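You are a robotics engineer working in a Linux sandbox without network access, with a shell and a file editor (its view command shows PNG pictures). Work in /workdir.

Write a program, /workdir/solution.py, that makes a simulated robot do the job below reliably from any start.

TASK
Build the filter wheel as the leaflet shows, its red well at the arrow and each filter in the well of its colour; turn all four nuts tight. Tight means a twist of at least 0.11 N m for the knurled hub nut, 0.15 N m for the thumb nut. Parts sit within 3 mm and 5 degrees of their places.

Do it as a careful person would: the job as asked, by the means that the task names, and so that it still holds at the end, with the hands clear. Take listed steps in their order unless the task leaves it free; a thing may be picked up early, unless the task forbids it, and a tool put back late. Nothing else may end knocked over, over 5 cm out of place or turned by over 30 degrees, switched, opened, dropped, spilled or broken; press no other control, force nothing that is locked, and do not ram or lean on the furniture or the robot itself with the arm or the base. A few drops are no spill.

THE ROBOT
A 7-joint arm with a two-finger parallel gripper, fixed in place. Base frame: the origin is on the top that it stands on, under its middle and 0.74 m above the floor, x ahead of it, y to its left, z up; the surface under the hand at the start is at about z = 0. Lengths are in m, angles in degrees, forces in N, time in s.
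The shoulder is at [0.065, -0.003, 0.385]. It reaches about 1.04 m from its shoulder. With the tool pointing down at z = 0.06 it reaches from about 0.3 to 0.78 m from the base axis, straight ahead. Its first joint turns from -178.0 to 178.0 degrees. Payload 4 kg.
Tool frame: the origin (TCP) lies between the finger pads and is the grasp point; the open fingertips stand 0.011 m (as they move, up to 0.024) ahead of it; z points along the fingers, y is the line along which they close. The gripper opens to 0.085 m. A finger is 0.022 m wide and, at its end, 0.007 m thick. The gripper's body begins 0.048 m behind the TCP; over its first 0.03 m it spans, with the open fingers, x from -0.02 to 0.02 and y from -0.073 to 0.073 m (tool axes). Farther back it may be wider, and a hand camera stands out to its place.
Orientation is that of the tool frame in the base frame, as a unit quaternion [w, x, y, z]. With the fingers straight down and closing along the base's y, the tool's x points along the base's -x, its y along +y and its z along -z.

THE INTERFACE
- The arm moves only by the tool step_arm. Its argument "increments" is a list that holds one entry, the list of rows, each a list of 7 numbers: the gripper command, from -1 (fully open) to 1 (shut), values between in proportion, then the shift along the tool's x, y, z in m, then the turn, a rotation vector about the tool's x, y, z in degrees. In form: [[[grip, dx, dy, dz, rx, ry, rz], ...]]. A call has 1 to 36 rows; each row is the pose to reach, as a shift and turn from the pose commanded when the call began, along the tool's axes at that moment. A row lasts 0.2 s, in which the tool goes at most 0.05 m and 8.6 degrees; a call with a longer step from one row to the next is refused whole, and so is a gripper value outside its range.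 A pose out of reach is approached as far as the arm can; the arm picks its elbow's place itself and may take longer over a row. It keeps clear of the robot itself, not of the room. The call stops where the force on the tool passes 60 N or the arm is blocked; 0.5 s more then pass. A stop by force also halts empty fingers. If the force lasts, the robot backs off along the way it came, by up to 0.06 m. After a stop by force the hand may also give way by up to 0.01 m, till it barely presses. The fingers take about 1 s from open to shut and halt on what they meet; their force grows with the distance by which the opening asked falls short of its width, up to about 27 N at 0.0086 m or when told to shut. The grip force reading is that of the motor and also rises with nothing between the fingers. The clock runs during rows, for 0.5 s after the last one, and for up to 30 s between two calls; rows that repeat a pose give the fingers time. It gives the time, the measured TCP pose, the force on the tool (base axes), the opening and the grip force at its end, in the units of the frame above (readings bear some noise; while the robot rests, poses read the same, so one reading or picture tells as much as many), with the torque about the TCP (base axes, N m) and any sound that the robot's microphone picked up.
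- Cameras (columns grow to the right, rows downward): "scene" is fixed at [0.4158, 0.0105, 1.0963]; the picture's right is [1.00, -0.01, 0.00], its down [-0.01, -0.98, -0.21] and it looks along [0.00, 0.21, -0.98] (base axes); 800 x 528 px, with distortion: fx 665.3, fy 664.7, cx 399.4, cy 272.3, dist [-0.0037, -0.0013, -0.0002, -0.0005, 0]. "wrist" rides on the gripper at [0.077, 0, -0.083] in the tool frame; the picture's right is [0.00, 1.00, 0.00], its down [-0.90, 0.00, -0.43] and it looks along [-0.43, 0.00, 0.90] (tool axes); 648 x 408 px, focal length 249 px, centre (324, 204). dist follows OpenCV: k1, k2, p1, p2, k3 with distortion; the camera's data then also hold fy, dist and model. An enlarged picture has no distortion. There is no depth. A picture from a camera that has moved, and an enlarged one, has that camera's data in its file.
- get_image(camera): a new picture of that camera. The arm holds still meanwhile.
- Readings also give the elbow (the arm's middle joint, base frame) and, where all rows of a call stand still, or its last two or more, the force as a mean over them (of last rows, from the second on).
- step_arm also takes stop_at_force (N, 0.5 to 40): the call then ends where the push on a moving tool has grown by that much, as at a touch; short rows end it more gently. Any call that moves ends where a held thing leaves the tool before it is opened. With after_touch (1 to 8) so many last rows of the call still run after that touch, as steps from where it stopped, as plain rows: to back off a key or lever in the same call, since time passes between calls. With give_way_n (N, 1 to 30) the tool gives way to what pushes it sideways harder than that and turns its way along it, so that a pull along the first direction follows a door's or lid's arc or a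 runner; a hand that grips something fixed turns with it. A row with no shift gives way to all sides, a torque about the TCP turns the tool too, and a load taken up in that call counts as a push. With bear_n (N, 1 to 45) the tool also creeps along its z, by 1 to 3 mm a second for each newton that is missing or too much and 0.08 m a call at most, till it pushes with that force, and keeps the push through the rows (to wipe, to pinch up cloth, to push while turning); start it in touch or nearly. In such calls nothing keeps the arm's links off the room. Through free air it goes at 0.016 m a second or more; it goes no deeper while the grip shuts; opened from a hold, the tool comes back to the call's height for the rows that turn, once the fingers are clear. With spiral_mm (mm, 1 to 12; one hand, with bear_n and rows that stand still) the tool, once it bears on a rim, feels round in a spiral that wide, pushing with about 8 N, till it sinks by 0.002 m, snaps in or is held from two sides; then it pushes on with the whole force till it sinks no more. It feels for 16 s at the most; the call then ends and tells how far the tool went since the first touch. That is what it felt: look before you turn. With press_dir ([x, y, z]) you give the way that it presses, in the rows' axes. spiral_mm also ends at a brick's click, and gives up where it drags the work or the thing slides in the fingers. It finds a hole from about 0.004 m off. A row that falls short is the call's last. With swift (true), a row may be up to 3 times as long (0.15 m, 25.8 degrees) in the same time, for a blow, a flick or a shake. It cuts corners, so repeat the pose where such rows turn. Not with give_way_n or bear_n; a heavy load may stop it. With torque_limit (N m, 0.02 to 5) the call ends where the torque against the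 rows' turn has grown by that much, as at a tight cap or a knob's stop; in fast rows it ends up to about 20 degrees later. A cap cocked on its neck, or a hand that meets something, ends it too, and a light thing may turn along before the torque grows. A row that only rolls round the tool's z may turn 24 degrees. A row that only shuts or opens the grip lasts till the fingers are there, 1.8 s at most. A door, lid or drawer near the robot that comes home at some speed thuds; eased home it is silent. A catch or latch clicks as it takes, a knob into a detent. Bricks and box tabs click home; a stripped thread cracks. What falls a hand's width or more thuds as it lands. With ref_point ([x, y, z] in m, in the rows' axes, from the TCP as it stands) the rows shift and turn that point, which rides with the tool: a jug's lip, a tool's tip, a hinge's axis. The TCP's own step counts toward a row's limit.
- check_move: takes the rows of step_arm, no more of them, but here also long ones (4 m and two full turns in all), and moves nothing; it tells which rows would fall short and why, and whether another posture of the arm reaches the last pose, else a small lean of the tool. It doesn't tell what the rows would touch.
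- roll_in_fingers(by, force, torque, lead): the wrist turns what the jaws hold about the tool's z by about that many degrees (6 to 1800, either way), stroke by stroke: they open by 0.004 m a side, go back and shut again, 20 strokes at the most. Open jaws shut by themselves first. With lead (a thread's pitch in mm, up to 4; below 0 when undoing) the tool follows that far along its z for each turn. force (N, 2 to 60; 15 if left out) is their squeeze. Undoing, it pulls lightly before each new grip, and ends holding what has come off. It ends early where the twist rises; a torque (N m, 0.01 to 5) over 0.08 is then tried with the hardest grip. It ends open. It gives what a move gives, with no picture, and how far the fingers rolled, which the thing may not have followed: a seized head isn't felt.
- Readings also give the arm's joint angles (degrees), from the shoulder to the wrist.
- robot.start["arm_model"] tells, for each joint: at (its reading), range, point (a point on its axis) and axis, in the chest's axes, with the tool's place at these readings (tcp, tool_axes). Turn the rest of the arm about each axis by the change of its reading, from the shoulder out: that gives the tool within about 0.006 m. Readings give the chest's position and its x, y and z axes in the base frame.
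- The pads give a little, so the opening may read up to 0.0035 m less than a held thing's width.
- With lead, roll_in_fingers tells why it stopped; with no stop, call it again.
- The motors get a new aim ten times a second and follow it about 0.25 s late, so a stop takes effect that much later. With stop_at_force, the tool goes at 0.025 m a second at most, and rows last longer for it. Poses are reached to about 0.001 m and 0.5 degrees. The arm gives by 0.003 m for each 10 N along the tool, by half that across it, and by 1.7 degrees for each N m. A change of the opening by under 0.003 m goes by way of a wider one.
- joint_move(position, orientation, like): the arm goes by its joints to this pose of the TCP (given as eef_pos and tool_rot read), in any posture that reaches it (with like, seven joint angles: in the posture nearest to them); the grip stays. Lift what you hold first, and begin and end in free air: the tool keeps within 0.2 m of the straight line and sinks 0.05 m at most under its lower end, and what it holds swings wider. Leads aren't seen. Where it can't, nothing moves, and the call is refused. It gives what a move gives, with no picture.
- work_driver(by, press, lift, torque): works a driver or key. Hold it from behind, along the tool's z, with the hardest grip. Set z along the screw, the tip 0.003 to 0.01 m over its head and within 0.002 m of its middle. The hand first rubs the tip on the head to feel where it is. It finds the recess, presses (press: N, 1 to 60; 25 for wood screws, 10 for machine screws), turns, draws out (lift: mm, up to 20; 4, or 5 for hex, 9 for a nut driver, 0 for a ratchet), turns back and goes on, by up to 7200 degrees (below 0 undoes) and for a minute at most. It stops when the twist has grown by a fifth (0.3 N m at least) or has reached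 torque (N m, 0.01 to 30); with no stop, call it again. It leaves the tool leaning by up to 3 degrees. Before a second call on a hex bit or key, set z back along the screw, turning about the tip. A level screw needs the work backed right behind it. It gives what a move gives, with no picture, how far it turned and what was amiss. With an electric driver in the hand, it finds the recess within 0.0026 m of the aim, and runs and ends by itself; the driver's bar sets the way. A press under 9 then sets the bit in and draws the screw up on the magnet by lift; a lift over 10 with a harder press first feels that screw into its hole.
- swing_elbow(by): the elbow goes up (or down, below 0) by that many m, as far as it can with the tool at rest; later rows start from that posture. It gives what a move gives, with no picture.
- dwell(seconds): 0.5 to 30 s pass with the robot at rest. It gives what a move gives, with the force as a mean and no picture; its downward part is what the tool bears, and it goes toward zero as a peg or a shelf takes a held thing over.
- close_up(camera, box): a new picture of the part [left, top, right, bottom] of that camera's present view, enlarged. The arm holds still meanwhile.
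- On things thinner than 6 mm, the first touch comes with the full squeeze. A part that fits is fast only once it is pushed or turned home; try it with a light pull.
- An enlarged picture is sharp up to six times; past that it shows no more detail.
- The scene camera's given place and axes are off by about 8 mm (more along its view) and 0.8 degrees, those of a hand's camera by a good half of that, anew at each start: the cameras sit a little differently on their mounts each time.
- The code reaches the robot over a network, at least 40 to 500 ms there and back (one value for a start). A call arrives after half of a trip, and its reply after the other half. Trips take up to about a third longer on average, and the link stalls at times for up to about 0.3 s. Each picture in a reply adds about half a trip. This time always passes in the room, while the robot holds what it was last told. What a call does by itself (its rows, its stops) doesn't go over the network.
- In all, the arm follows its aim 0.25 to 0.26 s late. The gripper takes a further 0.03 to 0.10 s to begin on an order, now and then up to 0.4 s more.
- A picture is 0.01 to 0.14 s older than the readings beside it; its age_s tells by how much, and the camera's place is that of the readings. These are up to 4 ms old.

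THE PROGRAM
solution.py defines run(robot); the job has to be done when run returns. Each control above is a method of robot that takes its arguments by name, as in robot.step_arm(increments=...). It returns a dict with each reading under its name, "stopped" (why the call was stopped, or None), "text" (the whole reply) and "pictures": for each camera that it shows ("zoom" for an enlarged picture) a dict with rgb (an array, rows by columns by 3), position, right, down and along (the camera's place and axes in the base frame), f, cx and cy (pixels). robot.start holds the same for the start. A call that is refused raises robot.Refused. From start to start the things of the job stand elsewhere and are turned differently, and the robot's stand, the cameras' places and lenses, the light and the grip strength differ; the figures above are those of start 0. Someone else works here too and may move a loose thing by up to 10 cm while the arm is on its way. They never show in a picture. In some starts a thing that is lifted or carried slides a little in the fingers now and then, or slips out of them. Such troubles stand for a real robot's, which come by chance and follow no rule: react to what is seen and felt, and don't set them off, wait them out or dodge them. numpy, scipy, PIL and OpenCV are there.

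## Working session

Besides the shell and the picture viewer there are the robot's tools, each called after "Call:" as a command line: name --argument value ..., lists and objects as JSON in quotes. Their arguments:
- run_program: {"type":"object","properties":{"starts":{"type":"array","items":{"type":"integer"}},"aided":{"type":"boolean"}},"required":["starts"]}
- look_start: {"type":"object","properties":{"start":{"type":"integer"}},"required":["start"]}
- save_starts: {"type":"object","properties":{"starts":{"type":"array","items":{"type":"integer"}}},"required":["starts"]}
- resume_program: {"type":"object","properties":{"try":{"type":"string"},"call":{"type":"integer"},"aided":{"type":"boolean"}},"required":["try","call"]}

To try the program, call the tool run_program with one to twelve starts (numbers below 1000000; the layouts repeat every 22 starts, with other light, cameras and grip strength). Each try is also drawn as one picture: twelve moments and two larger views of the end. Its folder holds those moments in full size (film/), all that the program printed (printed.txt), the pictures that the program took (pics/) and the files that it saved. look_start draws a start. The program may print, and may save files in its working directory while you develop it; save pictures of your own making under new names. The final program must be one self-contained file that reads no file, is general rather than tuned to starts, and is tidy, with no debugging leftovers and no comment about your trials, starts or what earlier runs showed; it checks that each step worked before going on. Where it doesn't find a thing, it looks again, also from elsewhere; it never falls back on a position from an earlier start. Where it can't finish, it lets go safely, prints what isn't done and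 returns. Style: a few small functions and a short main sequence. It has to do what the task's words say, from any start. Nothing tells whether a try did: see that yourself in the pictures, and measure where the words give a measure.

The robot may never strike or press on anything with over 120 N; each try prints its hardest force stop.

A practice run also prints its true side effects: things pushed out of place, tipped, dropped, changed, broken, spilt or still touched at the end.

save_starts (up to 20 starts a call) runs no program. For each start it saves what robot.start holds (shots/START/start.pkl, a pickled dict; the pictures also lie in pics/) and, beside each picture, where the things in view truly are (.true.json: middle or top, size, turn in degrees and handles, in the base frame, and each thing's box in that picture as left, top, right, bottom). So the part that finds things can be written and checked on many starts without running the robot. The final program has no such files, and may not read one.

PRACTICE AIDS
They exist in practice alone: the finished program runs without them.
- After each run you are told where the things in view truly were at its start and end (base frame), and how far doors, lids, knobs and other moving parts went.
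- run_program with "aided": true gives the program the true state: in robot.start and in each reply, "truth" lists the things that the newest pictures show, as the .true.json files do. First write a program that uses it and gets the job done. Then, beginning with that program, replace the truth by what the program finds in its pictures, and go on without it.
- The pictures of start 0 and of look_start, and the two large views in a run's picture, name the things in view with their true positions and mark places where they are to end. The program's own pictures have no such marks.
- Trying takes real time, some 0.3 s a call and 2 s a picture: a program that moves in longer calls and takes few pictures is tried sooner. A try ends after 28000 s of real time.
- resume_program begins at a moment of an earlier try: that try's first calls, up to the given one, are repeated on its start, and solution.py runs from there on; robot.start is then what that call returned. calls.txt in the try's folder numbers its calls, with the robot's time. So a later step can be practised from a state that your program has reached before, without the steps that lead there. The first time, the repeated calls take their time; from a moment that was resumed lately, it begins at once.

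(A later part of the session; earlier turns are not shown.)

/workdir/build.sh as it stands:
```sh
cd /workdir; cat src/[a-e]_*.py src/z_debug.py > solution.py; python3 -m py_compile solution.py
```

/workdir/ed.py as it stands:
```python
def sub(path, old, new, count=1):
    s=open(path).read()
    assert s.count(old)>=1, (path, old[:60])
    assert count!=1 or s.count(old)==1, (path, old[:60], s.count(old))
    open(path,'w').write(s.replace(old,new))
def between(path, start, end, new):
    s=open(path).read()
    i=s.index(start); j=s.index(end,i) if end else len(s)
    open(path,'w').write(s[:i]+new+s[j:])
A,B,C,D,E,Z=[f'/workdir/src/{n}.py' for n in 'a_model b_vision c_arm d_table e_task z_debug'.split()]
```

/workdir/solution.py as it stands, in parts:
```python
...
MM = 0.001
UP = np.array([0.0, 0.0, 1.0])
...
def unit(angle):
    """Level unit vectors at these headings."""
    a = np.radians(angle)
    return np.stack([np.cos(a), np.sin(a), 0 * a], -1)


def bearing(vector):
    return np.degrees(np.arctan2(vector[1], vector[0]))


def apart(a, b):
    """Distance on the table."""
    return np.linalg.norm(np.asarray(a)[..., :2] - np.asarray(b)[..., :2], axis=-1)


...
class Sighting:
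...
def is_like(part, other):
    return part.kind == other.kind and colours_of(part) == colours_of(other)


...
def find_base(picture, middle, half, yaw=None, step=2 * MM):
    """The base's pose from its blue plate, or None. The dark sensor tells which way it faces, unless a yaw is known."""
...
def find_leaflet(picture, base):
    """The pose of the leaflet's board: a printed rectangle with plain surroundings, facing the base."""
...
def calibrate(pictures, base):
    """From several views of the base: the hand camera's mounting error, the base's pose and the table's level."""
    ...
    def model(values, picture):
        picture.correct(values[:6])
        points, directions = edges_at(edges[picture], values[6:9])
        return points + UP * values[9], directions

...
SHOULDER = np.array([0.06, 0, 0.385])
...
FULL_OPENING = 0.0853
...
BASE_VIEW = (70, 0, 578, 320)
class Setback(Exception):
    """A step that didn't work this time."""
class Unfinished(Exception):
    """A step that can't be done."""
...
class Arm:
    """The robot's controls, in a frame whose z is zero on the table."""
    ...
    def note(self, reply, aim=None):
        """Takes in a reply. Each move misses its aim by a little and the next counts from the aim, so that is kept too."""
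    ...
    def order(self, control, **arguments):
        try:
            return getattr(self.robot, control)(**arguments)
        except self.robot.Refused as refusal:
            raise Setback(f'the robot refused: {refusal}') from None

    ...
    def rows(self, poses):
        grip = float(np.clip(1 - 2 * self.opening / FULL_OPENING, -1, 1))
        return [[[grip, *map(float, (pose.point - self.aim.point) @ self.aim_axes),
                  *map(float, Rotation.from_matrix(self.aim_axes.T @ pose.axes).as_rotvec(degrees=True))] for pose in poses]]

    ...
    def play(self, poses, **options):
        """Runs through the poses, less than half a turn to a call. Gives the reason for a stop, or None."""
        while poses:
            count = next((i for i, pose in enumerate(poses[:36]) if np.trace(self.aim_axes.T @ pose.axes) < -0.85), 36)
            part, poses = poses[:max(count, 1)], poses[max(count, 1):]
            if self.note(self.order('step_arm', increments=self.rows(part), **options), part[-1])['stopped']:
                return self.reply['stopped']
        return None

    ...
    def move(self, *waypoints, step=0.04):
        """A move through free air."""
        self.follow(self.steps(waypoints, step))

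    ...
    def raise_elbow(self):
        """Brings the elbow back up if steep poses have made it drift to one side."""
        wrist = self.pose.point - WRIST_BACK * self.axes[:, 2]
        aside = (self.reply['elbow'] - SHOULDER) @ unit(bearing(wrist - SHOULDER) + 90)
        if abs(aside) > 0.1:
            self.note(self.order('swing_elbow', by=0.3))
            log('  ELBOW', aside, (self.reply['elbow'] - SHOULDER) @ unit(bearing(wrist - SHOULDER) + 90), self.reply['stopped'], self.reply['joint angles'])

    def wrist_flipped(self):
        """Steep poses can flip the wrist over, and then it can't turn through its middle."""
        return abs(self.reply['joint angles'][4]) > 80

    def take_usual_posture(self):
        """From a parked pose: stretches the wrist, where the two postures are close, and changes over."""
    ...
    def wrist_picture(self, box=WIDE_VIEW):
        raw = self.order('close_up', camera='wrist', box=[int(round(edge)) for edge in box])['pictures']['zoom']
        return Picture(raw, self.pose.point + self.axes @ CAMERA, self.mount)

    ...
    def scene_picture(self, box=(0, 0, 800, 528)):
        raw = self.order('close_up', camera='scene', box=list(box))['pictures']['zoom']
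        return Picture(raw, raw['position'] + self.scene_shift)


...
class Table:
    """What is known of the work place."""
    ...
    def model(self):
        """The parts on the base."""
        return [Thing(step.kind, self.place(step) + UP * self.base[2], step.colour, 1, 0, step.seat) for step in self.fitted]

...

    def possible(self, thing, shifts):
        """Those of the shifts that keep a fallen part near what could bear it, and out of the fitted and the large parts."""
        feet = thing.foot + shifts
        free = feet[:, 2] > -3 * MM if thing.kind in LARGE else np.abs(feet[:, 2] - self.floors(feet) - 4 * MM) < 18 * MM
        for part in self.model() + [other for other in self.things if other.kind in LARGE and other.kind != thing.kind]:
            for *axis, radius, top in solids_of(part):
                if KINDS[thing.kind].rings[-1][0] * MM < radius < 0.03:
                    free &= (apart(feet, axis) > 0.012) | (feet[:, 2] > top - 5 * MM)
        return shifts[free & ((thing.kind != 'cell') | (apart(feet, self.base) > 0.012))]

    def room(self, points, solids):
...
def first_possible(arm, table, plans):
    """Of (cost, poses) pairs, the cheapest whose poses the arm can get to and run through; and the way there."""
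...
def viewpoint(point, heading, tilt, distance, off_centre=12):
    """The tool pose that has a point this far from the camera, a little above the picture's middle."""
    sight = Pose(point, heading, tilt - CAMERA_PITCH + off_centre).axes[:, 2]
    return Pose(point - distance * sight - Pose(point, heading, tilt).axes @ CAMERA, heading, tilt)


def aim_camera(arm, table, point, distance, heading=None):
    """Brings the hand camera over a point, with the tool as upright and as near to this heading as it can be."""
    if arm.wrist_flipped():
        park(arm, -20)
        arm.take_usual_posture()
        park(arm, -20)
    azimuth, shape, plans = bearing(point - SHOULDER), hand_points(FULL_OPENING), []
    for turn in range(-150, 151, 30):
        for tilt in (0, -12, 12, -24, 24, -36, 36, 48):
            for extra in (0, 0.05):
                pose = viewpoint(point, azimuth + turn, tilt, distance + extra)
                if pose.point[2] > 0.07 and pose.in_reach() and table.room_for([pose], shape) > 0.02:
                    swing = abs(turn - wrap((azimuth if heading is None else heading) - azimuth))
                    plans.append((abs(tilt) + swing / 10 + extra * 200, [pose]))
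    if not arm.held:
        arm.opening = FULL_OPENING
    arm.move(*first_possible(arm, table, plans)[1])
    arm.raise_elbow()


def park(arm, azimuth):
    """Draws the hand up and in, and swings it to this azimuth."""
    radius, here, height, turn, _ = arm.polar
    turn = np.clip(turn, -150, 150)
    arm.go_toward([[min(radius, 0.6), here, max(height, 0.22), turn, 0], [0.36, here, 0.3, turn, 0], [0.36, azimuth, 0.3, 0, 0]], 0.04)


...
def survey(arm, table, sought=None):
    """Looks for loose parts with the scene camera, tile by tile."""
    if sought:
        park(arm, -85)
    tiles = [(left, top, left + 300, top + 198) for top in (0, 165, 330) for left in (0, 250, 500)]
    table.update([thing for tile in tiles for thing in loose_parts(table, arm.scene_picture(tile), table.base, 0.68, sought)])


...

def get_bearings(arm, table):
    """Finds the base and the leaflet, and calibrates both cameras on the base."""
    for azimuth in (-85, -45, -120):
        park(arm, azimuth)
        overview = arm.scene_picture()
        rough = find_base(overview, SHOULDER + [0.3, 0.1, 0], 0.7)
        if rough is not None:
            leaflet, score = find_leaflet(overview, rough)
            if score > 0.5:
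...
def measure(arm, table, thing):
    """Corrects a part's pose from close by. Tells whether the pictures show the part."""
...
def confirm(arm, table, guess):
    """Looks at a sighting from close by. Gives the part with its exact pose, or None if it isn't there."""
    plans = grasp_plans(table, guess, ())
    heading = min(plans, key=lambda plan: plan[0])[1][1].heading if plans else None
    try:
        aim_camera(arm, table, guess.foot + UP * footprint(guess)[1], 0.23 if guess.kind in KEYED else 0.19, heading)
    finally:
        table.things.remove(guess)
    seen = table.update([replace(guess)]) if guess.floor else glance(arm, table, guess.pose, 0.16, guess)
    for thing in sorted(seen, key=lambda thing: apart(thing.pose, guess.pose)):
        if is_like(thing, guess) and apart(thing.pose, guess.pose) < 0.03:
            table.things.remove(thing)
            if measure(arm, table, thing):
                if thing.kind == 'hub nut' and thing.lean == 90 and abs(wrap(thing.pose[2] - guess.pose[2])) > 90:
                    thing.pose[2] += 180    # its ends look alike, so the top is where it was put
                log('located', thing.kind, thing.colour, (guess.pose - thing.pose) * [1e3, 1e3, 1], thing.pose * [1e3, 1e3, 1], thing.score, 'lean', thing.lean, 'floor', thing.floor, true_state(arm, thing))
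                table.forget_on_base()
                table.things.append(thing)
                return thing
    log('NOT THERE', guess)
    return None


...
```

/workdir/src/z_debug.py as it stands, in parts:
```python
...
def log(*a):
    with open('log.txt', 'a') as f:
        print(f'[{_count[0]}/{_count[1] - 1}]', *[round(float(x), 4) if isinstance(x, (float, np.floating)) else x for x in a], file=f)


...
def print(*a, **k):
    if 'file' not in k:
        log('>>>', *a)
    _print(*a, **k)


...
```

```bash
cd /workdir && python3 - <<'E'
import re,glob
for f in sorted(glob.glob('runs/*/log.txt')):
    big=[]
    for l in open(f):
        m=re.search(r'\] +base \[(.*?)\] \[(.*?)\]',l)
        if m:
            try:
                v=list(map(float,m.group(1).split())); s=list(map(float,m.group(2).split()))
            except: continue
            if abs(v[0])>2.5 or abs(v[1])>2.5 or min(s)<=14: big.append((l.split()[0],[round(x,1) for x in v],[round(x) for x in s]))
    if big: print(f.split('/')[1],len(big),big[:3])
E
```

```text
029_start246 3 [('[849/246]', [1.3, -0.6, 4.6], [49, 6]), ('[851/247]', [-0.5, -1.3, 4.7], [49, 6]), ('[853/248]', [12.7, -0.5, 4.6], [50, 60])]
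029_start247 10 [('[739/229]', [-5.0, 2.7, 3.0], [48, 48]), ('[863/272]', [7.1, -6.6, -5.3], [7, 21]), ('[865/273]', [-7.9, -3.7, 9.3], [13, 9])]
```

```bash
cd /workdir && cat > fix1.py <<'E'
from ed import *
sub(D,'''    def possible(self, thing, shifts):
        """Those of the shifts that keep a fallen part near what could bear it, and out of the fitted and the large parts."""
        feet = thing.foot + shifts
''','''    def is_fitted(self, thing, feet):
        """For each of these places, whether a part like this one is built in there."""
        return sum((apart(feet, part.pose) < 0.012 for part in self.model() if is_like(part, thing)), 0 * feet[..., 0]) > 0

    def possible(self, thing, shifts):
        """Those of the shifts that keep a fallen part near what could bear it, and out of the fitted and the large parts."""
        feet = thing.foot + shifts
''')
sub(D,'''        return shifts[free & ((thing.kind != 'cell') | (apart(feet, self.base) > 0.012))]
''','''        return shifts[free & ~self.is_fitted(thing, feet) & ((thing.kind != 'cell') | (apart(feet, self.base) > 0.012))]
''')
sub(E,'''            if measure(arm, table, thing):
''','''            if measure(arm, table, thing) and not table.is_fitted(thing, thing.foot):
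''')
# views
sub(D,'''def aim_camera(arm, table, point, distance, heading=None):
    """Brings the hand camera over a point, with the tool as upright and as near to this heading as it can be."""
    if arm.wrist_flipped():
        park(arm, -20)
        arm.take_usual_posture()
        park(arm, -20)
    azimuth''','''def take_view(arm, table, plans):
    """Goes to the best of these viewpoints, in the arm's usual posture."""
    if arm.wrist_flipped():
        park(arm, -20)
        arm.take_usual_posture()
        park(arm, -20)
    if not arm.held:
        arm.opening = FULL_OPENING
    arm.move(*first_possible(arm, table, plans)[1])
    arm.raise_elbow()


def aim_camera(arm, table, point, distance, heading=None):
    """Brings the hand camera over a point, with the tool as upright and as near to this heading as it can be."""
    azimuth''')
sub(D,'''                    plans.append((abs(tilt) + swing / 10 + extra * 200, [pose]))
    if not arm.held:
        arm.opening = FULL_OPENING
    arm.move(*first_possible(arm, table, plans)[1])
    arm.raise_elbow()
''','''                    plans.append((abs(tilt) + swing / 10 + extra * 200, [pose]))
    take_view(arm, table, plans)
''')
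between(D,'def get_bearings(arm, table):',None,'''def find_work_place(arm, table):
    """Finds the base, the leaflet and the parts with the scene camera."""
    overview = arm.scene_picture()
    table.base, table.things = find_base(overview, SHOULDER + [0.3, 0.1, 0], 0.7), []
    if table.base is None:
        raise Setback('the base is not in sight')
    table.leaflet, score = find_leaflet(overview, table.base)
    if score < 0.5:
        raise Setback('the leaflet is not in sight')
    survey(arm, table)


def views_of_base(arm, table):
    """Pictures of the base from several sides. The first one corrects its pose."""
    azimuth, pictures = bearing(table.base - SHOULDER), []
    for turn, tilt, distance, aside in ((0, 0, 0.33, 0), (0, 28, 0.27, 0), (-120, 0, 0.25, 0.04), (-40, 0, 0.22, -0.04),
                                        (110, 0, 0.23, 0.04), (0, -20, 0.27, 0)):
        pose = viewpoint(table.base * [1, 1, 0] + aside * unit(azimuth + turn + 90), azimuth + turn, tilt, distance, 8)
        try:
            take_view(arm, table, [(0, [pose])])
        except Setback as trouble:
            log('VIEW SKIPPED', turn, tilt, trouble, arm.reply['joint angles'])
            continue
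        log('  view', turn, tilt, arm.reply['joint angles'])
        picture = arm.wrist_picture(BASE_VIEW)
        seen = table.base if pictures else find_base(picture, table.base, 0.3)
        if seen is not None:
            table.base, pictures = seen, pictures + [picture]
    if len(pictures) < 4:
        raise Setback('too few views of the base')
    return pictures


def calibrate_cameras(arm, table):
    """Measures the hand camera's mounting on the base, and shifts what the scene camera saw to match."""
    rough, pictures = table.base, views_of_base(arm, table)
    mount, base, level, agreement = calibrate(pictures, table.base)
    log('calibration', mount * 1e3, base, level, agreement, len(pictures))
    if agreement < 0.7:
        raise Setback('the views of the base disagree')
    table.base, arm.mount, arm.level, arm.scene_shift = base, mount, level, (base - rough) * [1, 1, 0]
    arm.note(arm.reply)
    table.leaflet = table.leaflet + arm.scene_shift
    for thing in table.things:
        thing.pose = thing.pose + arm.scene_shift


def get_bearings(arm, table):
    """Learns where everything is, with the arm parked out of the scene camera's way."""
    for azimuth in (-85, -45, -120, -85):
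        try:
            park(arm, azimuth)
            find_work_place(arm, table)
            calibrate_cameras(arm, table)
            return
        except Setback as trouble:
            print(f'First look: {trouble}.')
    raise Unfinished('the work place was not made out')
''')
sub(C,'''            if self.note(self.order('step_arm', increments=self.rows(part), **options), part[-1])['stopped']:
                return self.reply['stopped']
''','''            reply = self.order('step_arm', increments=self.rows(part), **options)
            if not reply['stopped'] and np.linalg.norm(reply['eef_pos'] - UP * self.level - part[-1].point) > 4 * MM:
                log('  SETTLE', (reply['eef_pos'] - UP * self.level - part[-1].point) * 1e3)
                reply = self.order('dwell', seconds=1)
                log('  SETTLED', (reply['eef_pos'] - UP * self.level - part[-1].point) * 1e3)
            if self.note(reply, part[-1])['stopped']:
                return reply['stopped']
''')
E
python3 fix1.py && sh build.sh && cat > bearings.py <<'E'


def run(robot):
    arm, table = Arm(robot), Table()
    get_bearings(arm, table)
    print('bearings', table.base, len(table.things), arm.reply['t'], arm.reply['joint angles'])
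E
cat bearings.py >> solution.py; grep -n "def park" -A6 solution.py
```

```text
1185:def park(arm, azimuth):
1186-    """Draws the hand up and in, and swings it to this azimuth."""
1187-    radius, here, height, turn, _ = arm.polar
1188-    turn = np.clip(turn, -150, 150)
1189-    arm.go_toward([[min(radius, 0.6), here, max(height, 0.22), turn, 0], [0.36, here, 0.3, turn, 0], [0.36, azimuth, 0.3, 0, 0]], 0.04)
1190-
1191-
```

Call:
run_program --starts '[249,251,252,253,254,255,256,257,258,259,260,261]' --aided true

```text
start 249: the program ran to its end; ended at 64 s after 35 calls; force stops 0; side effects: none; picture: runs/032_start249/film.png
truly, at the start (base frame, m): wheel base middle [0.446, 0.274, 0.035], turned 88.0 degrees; bronze bush middle [0.382, 0.11, 0.006], turned 130.0 degrees; filter wheel middle [0.195, 0.254, 0.009], turned 146.0 degrees; filter cell middle [0.688, 0.214, 0.008], turned 146.0 degrees; filter cell middle [0.504, 0.097, 0.008], turned -162.0 degrees; filter cell middle [0.589, 0.226, 0.008], turned 153.0 degrees; filter cell middle [0.669, 0.163, 0.008], turned -90.0 degrees; filter cell middle [0.749, 0.201, 0.008], turned 123.0 degrees; filter cell middle [0.746, 0.026, 0.008], turned -43.0 degrees; clamp disc middle [0.222, 0.076, 0.007], turned 99.0 degrees; spacer sleeve middle [0.166, 0.385, 0.019], turned 13.0 degrees; spacer sleeve middle [0.456, 0.428, 0.019], turned -165.0 degrees; spacer sleeve middle [0.288, 0.405, 0.019], turned 168.0 degrees; wheel cover middle [0.823, 0.36, 0.009], turned -15.0 degrees; knurled hub nut middle [0.038, 0.346, 0.006], turned 56.0 degrees; thumb nut middle [0.592, 0.313, 0.007], turned 62.0 degrees
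truly, at the end (base frame, m): wheel base middle [0.446, 0.274, 0.035], turned 88.0 degrees; bronze bush middle [0.382, 0.11, 0.006], turned 130.0 degrees; filter wheel middle [0.195, 0.254, 0.009], turned 146.0 degrees; filter cell middle [0.688, 0.214, 0.008], turned 146.0 degrees; filter cell middle [0.504, 0.097, 0.008], turned -162.0 degrees; filter cell middle [0.589, 0.226, 0.008], turned 153.0 degrees; filter cell middle [0.669, 0.163, 0.008], turned -90.0 degrees; filter cell middle [0.749, 0.201, 0.008], turned 123.0 degrees; filter cell middle [0.746, 0.026, 0.008], turned -43.0 degrees; clamp disc middle [0.222, 0.076, 0.007], turned 99.0 degrees; spacer sleeve middle [0.166, 0.385, 0.019], turned 13.0 degrees; spacer sleeve middle [0.456, 0.428, 0.019], turned -165.0 degrees; spacer sleeve middle [0.288, 0.405, 0.019], turned 168.0 degrees; wheel cover middle [0.823, 0.36, 0.009], turned -15.0 degrees; knurled hub nut middle [0.038, 0.346, 0.006], turned 56.0 degrees; thumb nut middle [0.592, 0.313, 0.007], turned 62.0 degrees
bearings [ 0.447  0.274 88.03 ] 17 64.1 [48.6, 61.7, 31.8, 59.2, -24.9, 85.9, 14.3]

start 251: the program ran to its end; ended at 64 s after 28 calls; force stops 0; side effects: none; picture: runs/032_start251/film.png
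truly, at the start (base frame, m): wheel base middle [0.415, 0.232, 0.035], turned 1.0 degrees; bronze bush middle [0.215, 0.119, 0.006], turned -134.0 degrees; filter wheel middle [0.188, 0.307, 0.009], turned 20.0 degrees; filter cell middle [0.796, 0.341, 0.008], turned 178.0 degrees; filter cell middle [0.566, 0.072, 0.008], turned 15.0 degrees; filter cell middle [0.349, 0.089, 0.008], turned 100.0 degrees; filter cell middle [0.67, 0.213, 0.008], turned -166.0 degrees; filter cell middle [0.65, 0.162, 0.008], turned -90.0 degrees; filter cell middle [0.86, 0.284, 0.008], turned -78.0 degrees; clamp disc middle [-0.014, 0.408, 0.007], turned -80.0 degrees; spacer sleeve middle [0.312, 0.414, 0.019], turned -177.0 degrees; spacer sleeve middle [0.04, 0.34, 0.019], turned 88.0 degrees; spacer sleeve middle [0.112, 0.414, 0.019], turned 109.0 degrees; wheel cover middle [0.625, 0.361, 0.009], turned 0.0 degrees; knurled hub nut middle [0.063, 0.396, 0.006], turned -114.0 degrees; thumb nut middle [0.72, 0.211, 0.007], turned -17.0 degrees
truly, at the end (base frame, m): wheel base middle [0.415, 0.232, 0.035], turned 1.0 degrees; bronze bush middle [0.215, 0.119, 0.006], turned -134.0 degrees; filter wheel middle [0.188, 0.307, 0.009], turned 20.0 degrees; filter cell middle [0.796, 0.341, 0.008], turned 178.0 degrees; filter cell middle [0.566, 0.072, 0.008], turned 15.0 degrees; filter cell middle [0.349, 0.089, 0.008], turned 100.0 degrees; filter cell middle [0.67, 0.213, 0.008], turned -166.0 degrees; filter cell middle [0.65, 0.162, 0.008], turned -90.0 degrees; filter cell middle [0.86, 0.284, 0.008], turned -78.0 degrees; clamp disc middle [-0.014, 0.408, 0.007], turned -80.0 degrees; spacer sleeve middle [0.312, 0.414, 0.019], turned -177.0 degrees; spacer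 sleeve middle [0.04, 0.34, 0.019], turned 88.0 degrees; spacer sleeve middle [0.112, 0.414, 0.019], turned 109.0 degrees; wheel cover middle [0.625, 0.361, 0.009], turned 0.0 degrees; knurled hub nut middle [0.063, 0.396, 0.006], turned -114.0 degrees; thumb nut middle [0.72, 0.211, 0.007], turned -17.0 degrees
bearings [0.415 0.231 1.099] 17 64.0 [36.1, 53.0, 6.7, 72.7, -5.3, 74.6, 3.0]

start 252: the program ran to its end; ended at 55 s after 28 calls; force stops 0; side effects: none; picture: runs/032_start252/film.png
truly, at the start (base frame, m): wheel base middle [0.433, -0.144, 0.035], turned 43.0 degrees; bronze bush middle [0.489, 0.147, 0.006], turned -174.0 degrees; filter wheel middle [0.289, 0.067, 0.009], turned -20.0 degrees; filter cell middle [0.493, -0.01, 0.008], turned -55.0 degrees; filter cell middle [0.647, -0.416, 0.008], turned -95.0 degrees; filter cell middle [0.376, -0.383, 0.008], turned 76.0 degrees; filter cell middle [0.719, -0.47, 0.008], turned 39.0 degrees; filter cell middle [0.569, -0.388, 0.008], turned -114.0 degrees; filter cell middle [0.621, -0.07, 0.008], turned 61.0 degrees; clamp disc middle [0.182, 0.201, 0.007], turned 107.0 degrees; spacer sleeve middle [0.563, -0.014, 0.019], turned -133.0 degrees; spacer sleeve middle [0.565, 0.091, 0.019], turned -48.0 degrees; spacer sleeve middle [0.449, 0.051, 0.019], turned -77.0 degrees; wheel cover middle [0.724, -0.17, 0.009], turned 34.0 degrees; knurled hub nut middle [0.242, 0.26, 0.006], turned -120.0 degrees; thumb nut middle [0.471, -0.386, 0.007], turned -34.0 degrees
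truly, at the end (base frame, m): wheel base middle [0.433, -0.144, 0.035], turned 43.0 degrees; bronze bush middle [0.489, 0.147, 0.006], turned -174.0 degrees; filter wheel middle [0.289, 0.067, 0.009], turned -20.0 degrees; filter cell middle [0.493, -0.01, 0.008], turned -55.0 degrees; filter cell middle [0.647, -0.416, 0.008], turned -95.0 degrees; filter cell middle [0.376, -0.383, 0.008], turned 76.0 degrees; filter cell middle [0.719, -0.47, 0.008], turned 39.0 degrees; filter cell middle [0.569, -0.388, 0.008], turned -114.0 degrees; filter cell middle [0.621, -0.07, 0.008], turned 61.0 degrees; clamp disc middle [0.182, 0.201, 0.007], turned 107.0 degrees; spacer sleeve middle [0.563, -0.014, 0.019], turned -133.0 degrees; spacer sleeve middle [0.565, 0.091, 0.019], turned -48.0 degrees; spacer sleeve middle [0.449, 0.051, 0.019], turned -77.0 degrees; wheel cover middle [0.724, -0.17, 0.009], turned 34.0 degrees; knurled hub nut middle [0.242, 0.26, 0.006], turned -120.0 degrees; thumb nut middle [0.471, -0.386, 0.007], turned -34.0 degrees
bearings [ 0.434 -0.145 42.643] 19 54.9 [-4.7, 54.6, 32.8, 77.7, -24.1, 76.1, 17.6]

start 253: the program ran to its end; ended at 57 s after 27 calls; force stops 0; side effects: none; picture: runs/032_start253/film.png
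truly, at the start (base frame, m): wheel base middle [0.48, -0.072, 0.035], turned -44.0 degrees; bronze bush middle [0.307, 0.037, 0.006], turned -136.0 degrees; filter wheel middle [0.378, 0.137, 0.009], turned -47.0 degrees; filter cell middle [0.618, 0.017, 0.008], turned 124.0 degrees; filter cell middle [0.6, -0.381, 0.008], turned 170.0 degrees; filter cell middle [0.448, -0.292, 0.008], turned -169.0 degrees; filter cell middle [0.64, -0.321, 0.008], turned 11.0 degrees; filter cell middle [0.324, -0.228, 0.008], turned 134.0 degrees; filter cell middle [0.563, -0.242, 0.008], turned 9.0 degrees; clamp disc middle [0.239, 0.177, 0.007], turned 56.0 degrees; spacer sleeve middle [0.281, 0.246, 0.019], turned -153.0 degrees; spacer sleeve middle [0.517, 0.12, 0.019], turned 131.0 degrees; spacer sleeve middle [0.571, 0.051, 0.019], turned -121.0 degrees; wheel cover middle [0.706, -0.134, 0.009], turned -44.0 degrees; knurled hub nut middle [0.474, 0.283, 0.006], turned -126.0 degrees; thumb nut middle [0.846, -0.254, 0.007], turned -78.0 degrees
truly, at the end (base frame, m): wheel base middle [0.48, -0.072, 0.035], turned -44.0 degrees; bronze bush middle [0.307, 0.037, 0.006], turned -136.0 degrees; filter wheel middle [0.378, 0.137, 0.009], turned -47.0 degrees; filter cell middle [0.618, 0.017, 0.008], turned 124.0 degrees; filter cell middle [0.6, -0.381, 0.008], turned 170.0 degrees; filter cell middle [0.448, -0.292, 0.008], turned -169.0 degrees; filter cell middle [0.64, -0.321, 0.008], turned 11.0 degrees; filter cell middle [0.324, -0.228, 0.008], turned 134.0 degrees; filter cell middle [0.563, -0.242, 0.008], turned 9.0 degrees; clamp disc middle [0.239, 0.177, 0.007], turned 56.0 degrees; spacer sleeve middle [0.281, 0.246, 0.019], turned -153.0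 degrees; spacer sleeve middle [0.517, 0.12, 0.019], turned 131.0 degrees; spacer sleeve middle [0.571, 0.051, 0.019], turned -121.0 degrees; wheel cover middle [0.706, -0.134, 0.009], turned -44.0 degrees; knurled hub nut middle [0.474, 0.283, 0.006], turned -126.0 degrees; thumb nut middle [0.846, -0.254, 0.007], turned -78.0 degrees
bearings [  0.479  -0.074 -44.019] 17 56.1 [-1.9, 53.9, 16.7, 72.6, -12.3, 75.7, 9.3]

start 254: the program ran to its end; ended at 71 s after 29 calls; force stops 0; side effects: none; picture: runs/032_start254/film.png
truly, at the start (base frame, m): wheel base middle [0.385, 0.296, 0.035], turned -1.0 degrees; bronze bush middle [0.221, 0.161, 0.006], turned 107.0 degrees; filter wheel middle [0.167, 0.389, 0.009], turned -75.0 degrees; filter cell middle [0.392, 0.438, 0.008], turned 131.0 degrees; filter cell middle [0.477, 0.105, 0.008], turned -144.0 degrees; filter cell middle [0.471, 0.459, 0.008], turned 28.0 degrees; filter cell middle [0.805, 0.244, 0.008], turned -128.0 degrees; filter cell middle [0.568, 0.173, 0.008], turned -173.0 degrees; clamp disc middle [-0.021, 0.445, 0.007], turned -147.0 degrees; spacer sleeve middle [-0.071, 0.349, 0.019], turned -81.0 degrees; spacer sleeve middle [0.22, 0.255, 0.019], turned -101.0 degrees; spacer sleeve middle [0.129, 0.504, 0.019], turned 170.0 degrees; wheel cover middle [0.617, 0.379, 0.009], turned 4.0 degrees; knurled hub nut middle [0.012, 0.327, 0.006], turned 28.0 degrees; thumb nut middle [0.539, 0.258, 0.007], turned 136.0 degrees; thumb nut middle [0.69, 0.17, 0.007], turned 62.0 degrees
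truly, at the end (base frame, m): wheel base middle [0.385, 0.296, 0.035], turned -1.0 degrees; bronze bush middle [0.221, 0.161, 0.006], turned 107.0 degrees; filter wheel middle [0.167, 0.389, 0.009], turned -75.0 degrees; filter cell middle [0.392, 0.438, 0.008], turned 131.0 degrees; filter cell middle [0.477, 0.105, 0.008], turned -144.0 degrees; filter cell middle [0.471, 0.459, 0.008], turned 28.0 degrees; filter cell middle [0.805, 0.244, 0.008], turned -128.0 degrees; filter cell middle [0.568, 0.173, 0.008], turned -173.0 degrees; filter cell middle [0.281, 0.443, 0.008], turned 23.0 degrees; clamp disc middle [-0.021, 0.445, 0.007], turned -147.0 degrees; spacer sleeve middle [-0.071, 0.349, 0.019], turned -81.0 degrees; spacer sleeve middle [0.22, 0.255, 0.019], turned -101.0 degrees; spacer sleeve middle [0.129, 0.504, 0.019], turned 170.0 degrees; wheel cover middle [0.617, 0.379, 0.009], turned 4.0 degrees; knurled hub nut middle [0.012, 0.327, 0.006], turned 28.0 degrees; thumb nut middle [0.539, 0.258, 0.007], turned 136.0 degrees
bearings [ 0.385  0.294 -0.42 ] 17 70.5 [45.2, 55.0, 7.7, 68.5, -6.5, 77.1, 2.3]

start 255: the program ran to its end; ended at 69 s after 29 calls; force stops 0; side effects: none; picture: runs/032_start255/film.png
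truly, at the start (base frame, m): wheel base middle [0.4, 0.301, 0.035], turned 1.0 degrees; bronze bush middle [0.448, 0.164, 0.006], turned 11.0 degrees; filter wheel middle [0.171, 0.336, 0.009], turned -90.0 degrees; filter cell middle [0.882, 0.44, 0.008], turned 44.0 degrees; filter cell middle [0.395, 0.454, 0.008], turned -19.0 degrees; filter cell middle [0.786, 0.194, 0.008], turned 151.0 degrees; filter cell middle [0.695, 0.195, 0.008], turned -176.0 degrees; filter cell middle [0.811, 0.258, 0.008], turned -87.0 degrees; filter cell middle [0.664, 0.08, 0.008], turned -139.0 degrees; clamp disc middle [0.264, 0.074, 0.007], turned 10.0 degrees; spacer sleeve middle [0.068, 0.363, 0.019], turned -142.0 degrees; spacer sleeve middle [0.192, 0.502, 0.019], turned -139.0 degrees; wheel cover middle [0.621, 0.35, 0.009], turned -107.0 degrees; knurled hub nut middle [0.283, 0.157, 0.006], turned -105.0 degrees; thumb nut middle [0.493, 0.14, 0.007], turned -132.0 degrees; thumb nut middle [0.559, 0.102, 0.007], turned -64.0 degrees
truly, at the end (base frame, m): wheel base middle [0.4, 0.301, 0.035], turned 1.0 degrees; bronze bush middle [0.448, 0.164, 0.006], turned 11.0 degrees; filter wheel middle [0.171, 0.336, 0.009], turned -90.0 degrees; filter cell middle [0.882, 0.44, 0.008], turned 44.0 degrees; filter cell middle [0.395, 0.454, 0.008], turned -19.0 degrees; filter cell middle [0.786, 0.194, 0.008], turned 151.0 degrees; filter cell middle [0.695, 0.195, 0.008], turned -176.0 degrees; filter cell middle [0.811, 0.258, 0.008], turned -87.0 degrees; filter cell middle [0.664, 0.08, 0.008], turned -139.0 degrees; clamp disc middle [0.264, 0.074, 0.007], turned 10.0 degrees; spacer sleeve middle [0.154, 0.471, 0.019], turned -153.0 degrees; spacer sleeve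 middle [0.068, 0.363, 0.019], turned -142.0 degrees; spacer sleeve middle [0.192, 0.502, 0.019], turned -139.0 degrees; wheel cover middle [0.621, 0.35, 0.009], turned -107.0 degrees; knurled hub nut middle [0.283, 0.157, 0.006], turned -105.0 degrees; thumb nut middle [0.493, 0.14, 0.007], turned -132.0 degrees
bearings [0.4   0.3   1.513] 18 69.1 [47.3, 57.1, 13.0, 64.3, -9.8, 79.8, 6.2]

start 256: the program ran to its end; ended at 63 s after 32 calls; force stops 0; side effects: none; picture: runs/032_start256/film.png
truly, at the start (base frame, m): wheel base middle [0.449, 0.306, 0.035], turned -2.0 degrees; bronze bush middle [0.63, 0.239, 0.006], turned 44.0 degrees; filter wheel middle [0.13, 0.338, 0.009], turned 116.0 degrees; filter cell middle [0.671, 0.177, 0.008], turned 161.0 degrees; filter cell middle [0.52, 0.442, 0.008], turned 29.0 degrees; filter cell middle [0.849, 0.087, 0.008], turned -174.0 degrees; filter cell middle [0.793, 0.199, 0.008], turned -106.0 degrees; filter cell middle [0.385, 0.153, 0.008], turned -26.0 degrees; filter cell middle [0.449, 0.111, 0.008], turned -93.0 degrees; clamp disc middle [0.11, 0.486, 0.007], turned -55.0 degrees; spacer sleeve middle [0.266, 0.208, 0.019], turned -89.0 degrees; spacer sleeve middle [0.327, 0.475, 0.019], turned 59.0 degrees; spacer sleeve middle [0.46, 0.441, 0.019], turned 62.0 degrees; wheel cover middle [0.669, 0.394, 0.009], turned -10.0 degrees; knurled hub nut middle [0.333, 0.058, 0.006], turned 27.0 degrees; thumb nut middle [0.821, 0.49, 0.007], turned -113.0 degrees
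truly, at the end (base frame, m): wheel base middle [0.449, 0.306, 0.035], turned -2.0 degrees; bronze bush middle [0.63, 0.239, 0.006], turned 44.0 degrees; filter wheel middle [0.13, 0.338, 0.009], turned 116.0 degrees; filter cell middle [0.671, 0.177, 0.008], turned 161.0 degrees; filter cell middle [0.52, 0.442, 0.008], turned 29.0 degrees; filter cell middle [0.849, 0.087, 0.008], turned -174.0 degrees; filter cell middle [0.793, 0.199, 0.008], turned -106.0 degrees; filter cell middle [0.385, 0.153, 0.008], turned -26.0 degrees; filter cell middle [0.449, 0.111, 0.008], turned -93.0 degrees; clamp disc middle [0.11, 0.486, 0.007], turned -55.0 degrees; spacer sleeve middle [0.266, 0.208, 0.019], turned -89.0 degrees; spacer sleeve middle [0.327, 0.475, 0.019], turned 59.0 degrees; spacer sleeve middle [0.46, 0.441, 0.019], turned 62.0 degrees; wheel cover middle [0.669, 0.394, 0.009], turned -10.0 degrees; knurled hub nut middle [0.333, 0.058, 0.006], turned 27.0 degrees; thumb nut middle [0.821, 0.49, 0.007], turned -113.0 degrees
bearings [ 0.448  0.305 -1.662] 17 63.4 [44.2, 64.0, 15.8, 48.8, -12.6, 88.8, 6.9]

start 257: the program crashed; ended at 15 s after 8 calls; force stops 0; side effects: none; picture: runs/032_start257/film.png
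truly, at the start (base frame, m): wheel base middle [0.421, 0.007, 0.035], turned -41.0 degrees; bronze bush middle [0.535, -0.134, 0.006], turned 35.0 degrees; filter wheel middle [0.255, 0.149, 0.009], turned -29.0 degrees; filter cell middle [0.33, -0.226, 0.008], turned 168.0 degrees; filter cell middle [0.596, 0.032, 0.008], turned 10.0 degrees; filter cell middle [0.368, -0.145, 0.008], turned 6.0 degrees; filter cell middle [0.637, -0.409, 0.008], turned -42.0 degrees; filter cell middle [0.64, -0.263, 0.008], turned -21.0 degrees; filter cell middle [0.46, -0.302, 0.008], turned -21.0 degrees; clamp disc middle [0.146, 0.246, 0.007], turned -66.0 degrees; spacer sleeve middle [0.36, 0.347, 0.019], turned -120.0 degrees; spacer sleeve middle [0.318, 0.339, 0.019], turned -52.0 degrees; spacer sleeve middle [0.033, 0.253, 0.019], turned -27.0 degrees; wheel cover middle [0.663, -0.097, 0.009], turned -43.0 degrees; knurled hub nut middle [0.289, -0.054, 0.006], turned 160.0 degrees; thumb nut middle [0.465, -0.15, 0.007], turned -60.0 degrees
truly, at the end (base frame, m): wheel base middle [0.421, 0.007, 0.035], turned -41.0 degrees; bronze bush middle [0.535, -0.134, 0.006], turned 35.0 degrees; filter wheel middle [0.255, 0.149, 0.009], turned -29.0 degrees; filter cell middle [0.33, -0.226, 0.008], turned 168.0 degrees; filter cell middle [0.596, 0.032, 0.008], turned 10.0 degrees; filter cell middle [0.368, -0.145, 0.008], turned 6.0 degrees; filter cell middle [0.637, -0.409, 0.008], turned -42.0 degrees; filter cell middle [0.64, -0.263, 0.008], turned -21.0 degrees; filter cell middle [0.46, -0.302, 0.008], turned -21.0 degrees; clamp disc middle [0.146, 0.246, 0.007], turned -66.0 degrees; spacer sleeve middle [0.36, 0.347, 0.019], turned -120.0 degrees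; spacer sleeve middle [0.318, 0.339, 0.019], turned -52.0 degrees; spacer sleeve middle [0.033, 0.253, 0.019], turned -27.0 degrees; wheel cover middle [0.663, -0.097, 0.009], turned -43.0 degrees; knurled hub nut middle [0.289, -0.054, 0.006], turned 160.0 degrees; thumb nut middle [0.465, -0.15, 0.007], turned -60.0 degrees
First look: the base is not in sight.
First look: the base is not in sight.
First look: the base is not in sight.
First look: the base is not in sight.
Traceback (most recent call last):
  File "solution.py", line 1882, in run
    get_bearings(arm, table)
    ~~~~~~~~~~~~^^^^^^^^^^^^
  File "solution.py", line 1318, in get_bearings
    raise Unfinished('the work place was not made out')
<run_path>.Unfinished: the work place was not made out

start 258: the program ran to its end; ended at 61 s after 32 calls; force stops 0; side effects: none; picture: runs/032_start258/film.png
truly, at the start (base frame, m): wheel base middle [0.465, 0.297, 0.035], turned 1.0 degrees; bronze bush middle [0.479, 0.089, 0.006], turned -35.0 degrees; filter wheel middle [0.22, 0.347, 0.009], turned 121.0 degrees; filter cell middle [0.798, 0.346, 0.008], turned 94.0 degrees; filter cell middle [0.504, 0.453, 0.008], turned -46.0 degrees; filter cell middle [0.447, 0.147, 0.008], turned -54.0 degrees; filter cell middle [0.784, 0.242, 0.008], turned -15.0 degrees; filter cell middle [0.676, 0.199, 0.008], turned 171.0 degrees; filter cell middle [0.597, 0.157, 0.008], turned 34.0 degrees; clamp disc middle [0.026, 0.326, 0.007], turned 134.0 degrees; spacer sleeve middle [0.102, 0.379, 0.019], turned 33.0 degrees; spacer sleeve middle [0.112, 0.48, 0.019], turned -30.0 degrees; spacer sleeve middle [0.345, 0.448, 0.019], turned 151.0 degrees; wheel cover middle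 [0.675, 0.411, 0.009], turned 0.0 degrees; knurled hub nut middle [0.391, 0.147, 0.006], turned 91.0 degrees; thumb nut middle [0.656, 0.255, 0.007], turned 90.0 degrees
truly, at the end (base frame, m): wheel base middle [0.465, 0.297, 0.035], turned 1.0 degrees; bronze bush middle [0.479, 0.089, 0.006], turned -35.0 degrees; filter wheel middle [0.22, 0.347, 0.009], turned 121.0 degrees; filter cell middle [0.798, 0.346, 0.008], turned 94.0 degrees; filter cell middle [0.504, 0.453, 0.008], turned -46.0 degrees; filter cell middle [0.447, 0.147, 0.008], turned -54.0 degrees; filter cell middle [0.784, 0.242, 0.008], turned -15.0 degrees; filter cell middle [0.676, 0.199, 0.008], turned 171.0 degrees; filter cell middle [0.597, 0.157, 0.008], turned 34.0 degrees; clamp disc middle [0.026, 0.326, 0.007], turned 134.0 degrees; spacer sleeve middle [0.102, 0.379, 0.019], turned 33.0 degrees; spacer sleeve middle [0.112, 0.48, 0.019], turned -30.0 degrees; spacer sleeve middle [0.345, 0.448, 0.019], turned 151.0 degrees; wheel cover middle [0.675, 0.411, 0.009], turned 0.0 degrees; knurled hub nut middle [0.391, 0.147, 0.006], turned 91.0 degrees; thumb nut middle [0.656, 0.255, 0.007], turned 90.0 degrees
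bearings [0.465 0.295 0.848] 17 61.1 [39.6, 64.9, 12.3, 46.2, -9.6, 89.9, 6.6]

start 259: the program ran to its end; ended at 64 s after 29 calls; force stops 0; side effects: none; picture: runs/032_start259/film.png
truly, at the start (base frame, m): wheel base middle [0.388, 0.211, 0.035], turned -101.0 degrees; bronze bush middle [0.318, 0.379, 0.006], turned -2.0 degrees; filter wheel middle [0.165, 0.323, 0.009], turned -2.0 degrees; filter cell middle [0.772, 0.412, 0.008], turned 107.0 degrees; filter cell middle [0.825, 0.194, 0.008], turned -75.0 degrees; filter cell middle [0.753, 0.226, 0.008], turned 153.0 degrees; filter cell middle [0.617, 0.174, 0.008], turned 139.0 degrees; filter cell middle [0.606, 0.02, 0.008], turned 10.0 degrees; filter cell middle [0.467, 0.366, 0.008], turned -165.0 degrees; clamp disc middle [-0.023, 0.306, 0.007], turned -47.0 degrees; spacer sleeve middle [0.245, 0.415, 0.019], turned -64.0 degrees; spacer sleeve middle [0.425, 0.433, 0.019], turned 37.0 degrees; spacer sleeve middle [0.044, 0.473, 0.019], turned -48.0 degrees; wheel cover middle [0.611, 0.364, 0.009], turned -4.0 degrees; knurled hub nut middle [0.069, 0.358, 0.006], turned 173.0 degrees; thumb nut middle [0.725, 0.157, 0.007], turned -180.0 degrees
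truly, at the end (base frame, m): wheel base middle [0.388, 0.211, 0.035], turned -101.0 degrees; bronze bush middle [0.318, 0.379, 0.006], turned -2.0 degrees; filter wheel middle [0.165, 0.323, 0.009], turned -2.0 degrees; filter cell middle [0.772, 0.412, 0.008], turned 107.0 degrees; filter cell middle [0.825, 0.194, 0.008], turned -75.0 degrees; filter cell middle [0.753, 0.226, 0.008], turned 153.0 degrees; filter cell middle [0.617, 0.174, 0.008], turned 139.0 degrees; filter cell middle [0.606, 0.02, 0.008], turned 10.0 degrees; filter cell middle [0.467, 0.366, 0.008], turned -165.0 degrees; clamp disc middle [-0.023, 0.306, 0.007], turned -47.0 degrees; spacer sleeve middle [0.245, 0.415, 0.019], turned -64.0 degrees; spacer sleeve middle [0.425, 0.433, 0.019], turned 37.0 degrees; spacer sleeve middle [0.044, 0.473, 0.019], turned -48.0 degrees; wheel cover middle [0.611, 0.364, 0.009], turned -4.0 degrees; knurled hub nut middle [0.069, 0.358, 0.006], turned 173.0 degrees; thumb nut middle [0.725, 0.157, 0.007], turned -180.0 degrees
bearings [   0.387    0.211 -101.452] 17 63.6 [40.5, 49.8, 14.8, 81.5, -11.2, 70.3, 8.2]

start 260: the program ran to its end; ended at 62 s after 29 calls; force stops 0; side effects: none; picture: runs/032_start260/film.png
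truly, at the start (base frame, m): wheel base middle [0.435, -0.009, 0.035], turned -42.0 degrees; bronze bush middle [0.285, -0.111, 0.006], turned 53.0 degrees; filter wheel middle [0.231, 0.142, 0.009], turned -43.0 degrees; filter cell middle [0.313, -0.206, 0.008], turned 17.0 degrees; filter cell middle [0.77, -0.35, 0.008], turned -47.0 degrees; filter cell middle [0.686, -0.346, 0.008], turned -104.0 degrees; filter cell middle [0.397, -0.224, 0.008], turned 145.0 degrees; filter cell middle [0.373, -0.17, 0.008], turned -134.0 degrees; filter cell middle [0.584, -0.362, 0.008], turned 168.0 degrees; clamp disc middle [0.032, 0.283, 0.007], turned 19.0 degrees; spacer sleeve middle [0.263, 0.042, 0.019], turned 180.0 degrees; spacer sleeve middle [0.55, 0.113, 0.019], turned 8.0 degrees; spacer sleeve middle [0.155, 0.353, 0.019], turned 69.0 degrees; wheel cover middle [0.697, -0.157, 0.009], turned -130.0 degrees; knurled hub nut middle [0.398, 0.323, 0.006], turned -71.0 degrees; thumb nut middle [0.467, -0.18, 0.007], turned 54.0 degrees
truly, at the end (base frame, m): wheel base middle [0.435, -0.009, 0.035], turned -42.0 degrees; bronze bush middle [0.285, -0.111, 0.006], turned 53.0 degrees; filter wheel middle [0.231, 0.142, 0.009], turned -43.0 degrees; filter cell middle [0.313, -0.206, 0.008], turned 17.0 degrees; filter cell middle [0.77, -0.35, 0.008], turned -47.0 degrees; filter cell middle [0.686, -0.346, 0.008], turned -104.0 degrees; filter cell middle [0.397, -0.224, 0.008], turned 145.0 degrees; filter cell middle [0.373, -0.17, 0.008], turned -134.0 degrees; filter cell middle [0.584, -0.362, 0.008], turned 168.0 degrees; clamp disc middle [0.032, 0.283, 0.007], turned 19.0 degrees; spacer sleeve middle [0.263, 0.042, 0.019], turned 180.0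 degrees; spacer sleeve middle [0.55, 0.113, 0.019], turned 8.0 degrees; spacer sleeve middle [0.155, 0.353, 0.019], turned 69.0 degrees; wheel cover middle [0.697, -0.157, 0.009], turned -130.0 degrees; knurled hub nut middle [0.398, 0.323, 0.006], turned -71.0 degrees; thumb nut middle [0.467, -0.18, 0.007], turned 54.0 degrees
bearings [  0.433  -0.011 -41.789] 17 62.2 [13.2, 50.0, 29.2, 86.7, -21.8, 70.3, 15.8]

start 261: the program ran to its end; ended at 71 s after 30 calls; force stops 0; side effects: none; picture: runs/032_start261/film.png
truly, at the start (base frame, m): wheel base middle [0.387, 0.316, 0.035], turned 0.0 degrees; bronze bush middle [0.072, 0.447, 0.006], turned 135.0 degrees; filter wheel middle [0.178, 0.298, 0.009], turned 21.0 degrees; filter cell middle [0.635, 0.156, 0.008], turned 129.0 degrees; filter cell middle [0.672, 0.069, 0.008], turned -59.0 degrees; filter cell middle [0.474, 0.118, 0.008], turned 113.0 degrees; filter cell middle [0.898, 0.397, 0.008], turned -110.0 degrees; filter cell middle [0.747, 0.11, 0.008], turned -90.0 degrees; filter cell middle [0.644, 0.243, 0.008], turned -5.0 degrees; clamp disc middle [-0.018, 0.393, 0.007], turned 92.0 degrees; spacer sleeve middle [0.464, 0.455, 0.019], turned -145.0 degrees; spacer sleeve middle [0.345, 0.167, 0.019], turned -131.0 degrees; spacer sleeve middle [0.239, 0.44, 0.019], turned -10.0 degrees; wheel cover middle [0.633, 0.378, 0.009], turned 2.0 degrees; knurled hub nut middle [0.189, 0.468, 0.006], turned -176.0 degrees; thumb nut middle [0.855, 0.202, 0.007], turned -86.0 degrees
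truly, at the end (base frame, m): wheel base middle [0.387, 0.316, 0.035], turned 0.0 degrees; bronze bush middle [0.072, 0.447, 0.006], turned 135.0 degrees; filter wheel middle [0.178, 0.298, 0.009], turned 21.0 degrees; filter cell middle [0.635, 0.156, 0.008], turned 129.0 degrees; filter cell middle [0.672, 0.069, 0.008], turned -59.0 degrees; filter cell middle [0.474, 0.118, 0.008], turned 113.0 degrees; filter cell middle [0.898, 0.397, 0.008], turned -110.0 degrees; filter cell middle [0.747, 0.11, 0.008], turned -90.0 degrees; filter cell middle [0.644, 0.243, 0.008], turned -5.0 degrees; clamp disc middle [-0.018, 0.393, 0.007], turned 92.0 degrees; spacer sleeve middle [0.464, 0.455, 0.019], turned -145.0 degrees; spacer sleeve middle [0.345, 0.167, 0.019], turned -131.0 degrees; spacer sleeve middle [0.239, 0.44, 0.019], turned -10.0 degrees; wheel cover middle [0.633, 0.378, 0.009], turned 2.0 degrees; knurled hub nut middle [0.189, 0.468, 0.006], turned -176.0 degrees; thumb nut middle [0.855, 0.202, 0.007], turned -86.0 degrees
bearings [ 0.388  0.315 -0.038] 17 70.8 [54.2, 58.8, 22.7, 62.6, -17.1, 82.1, 11.7]
```

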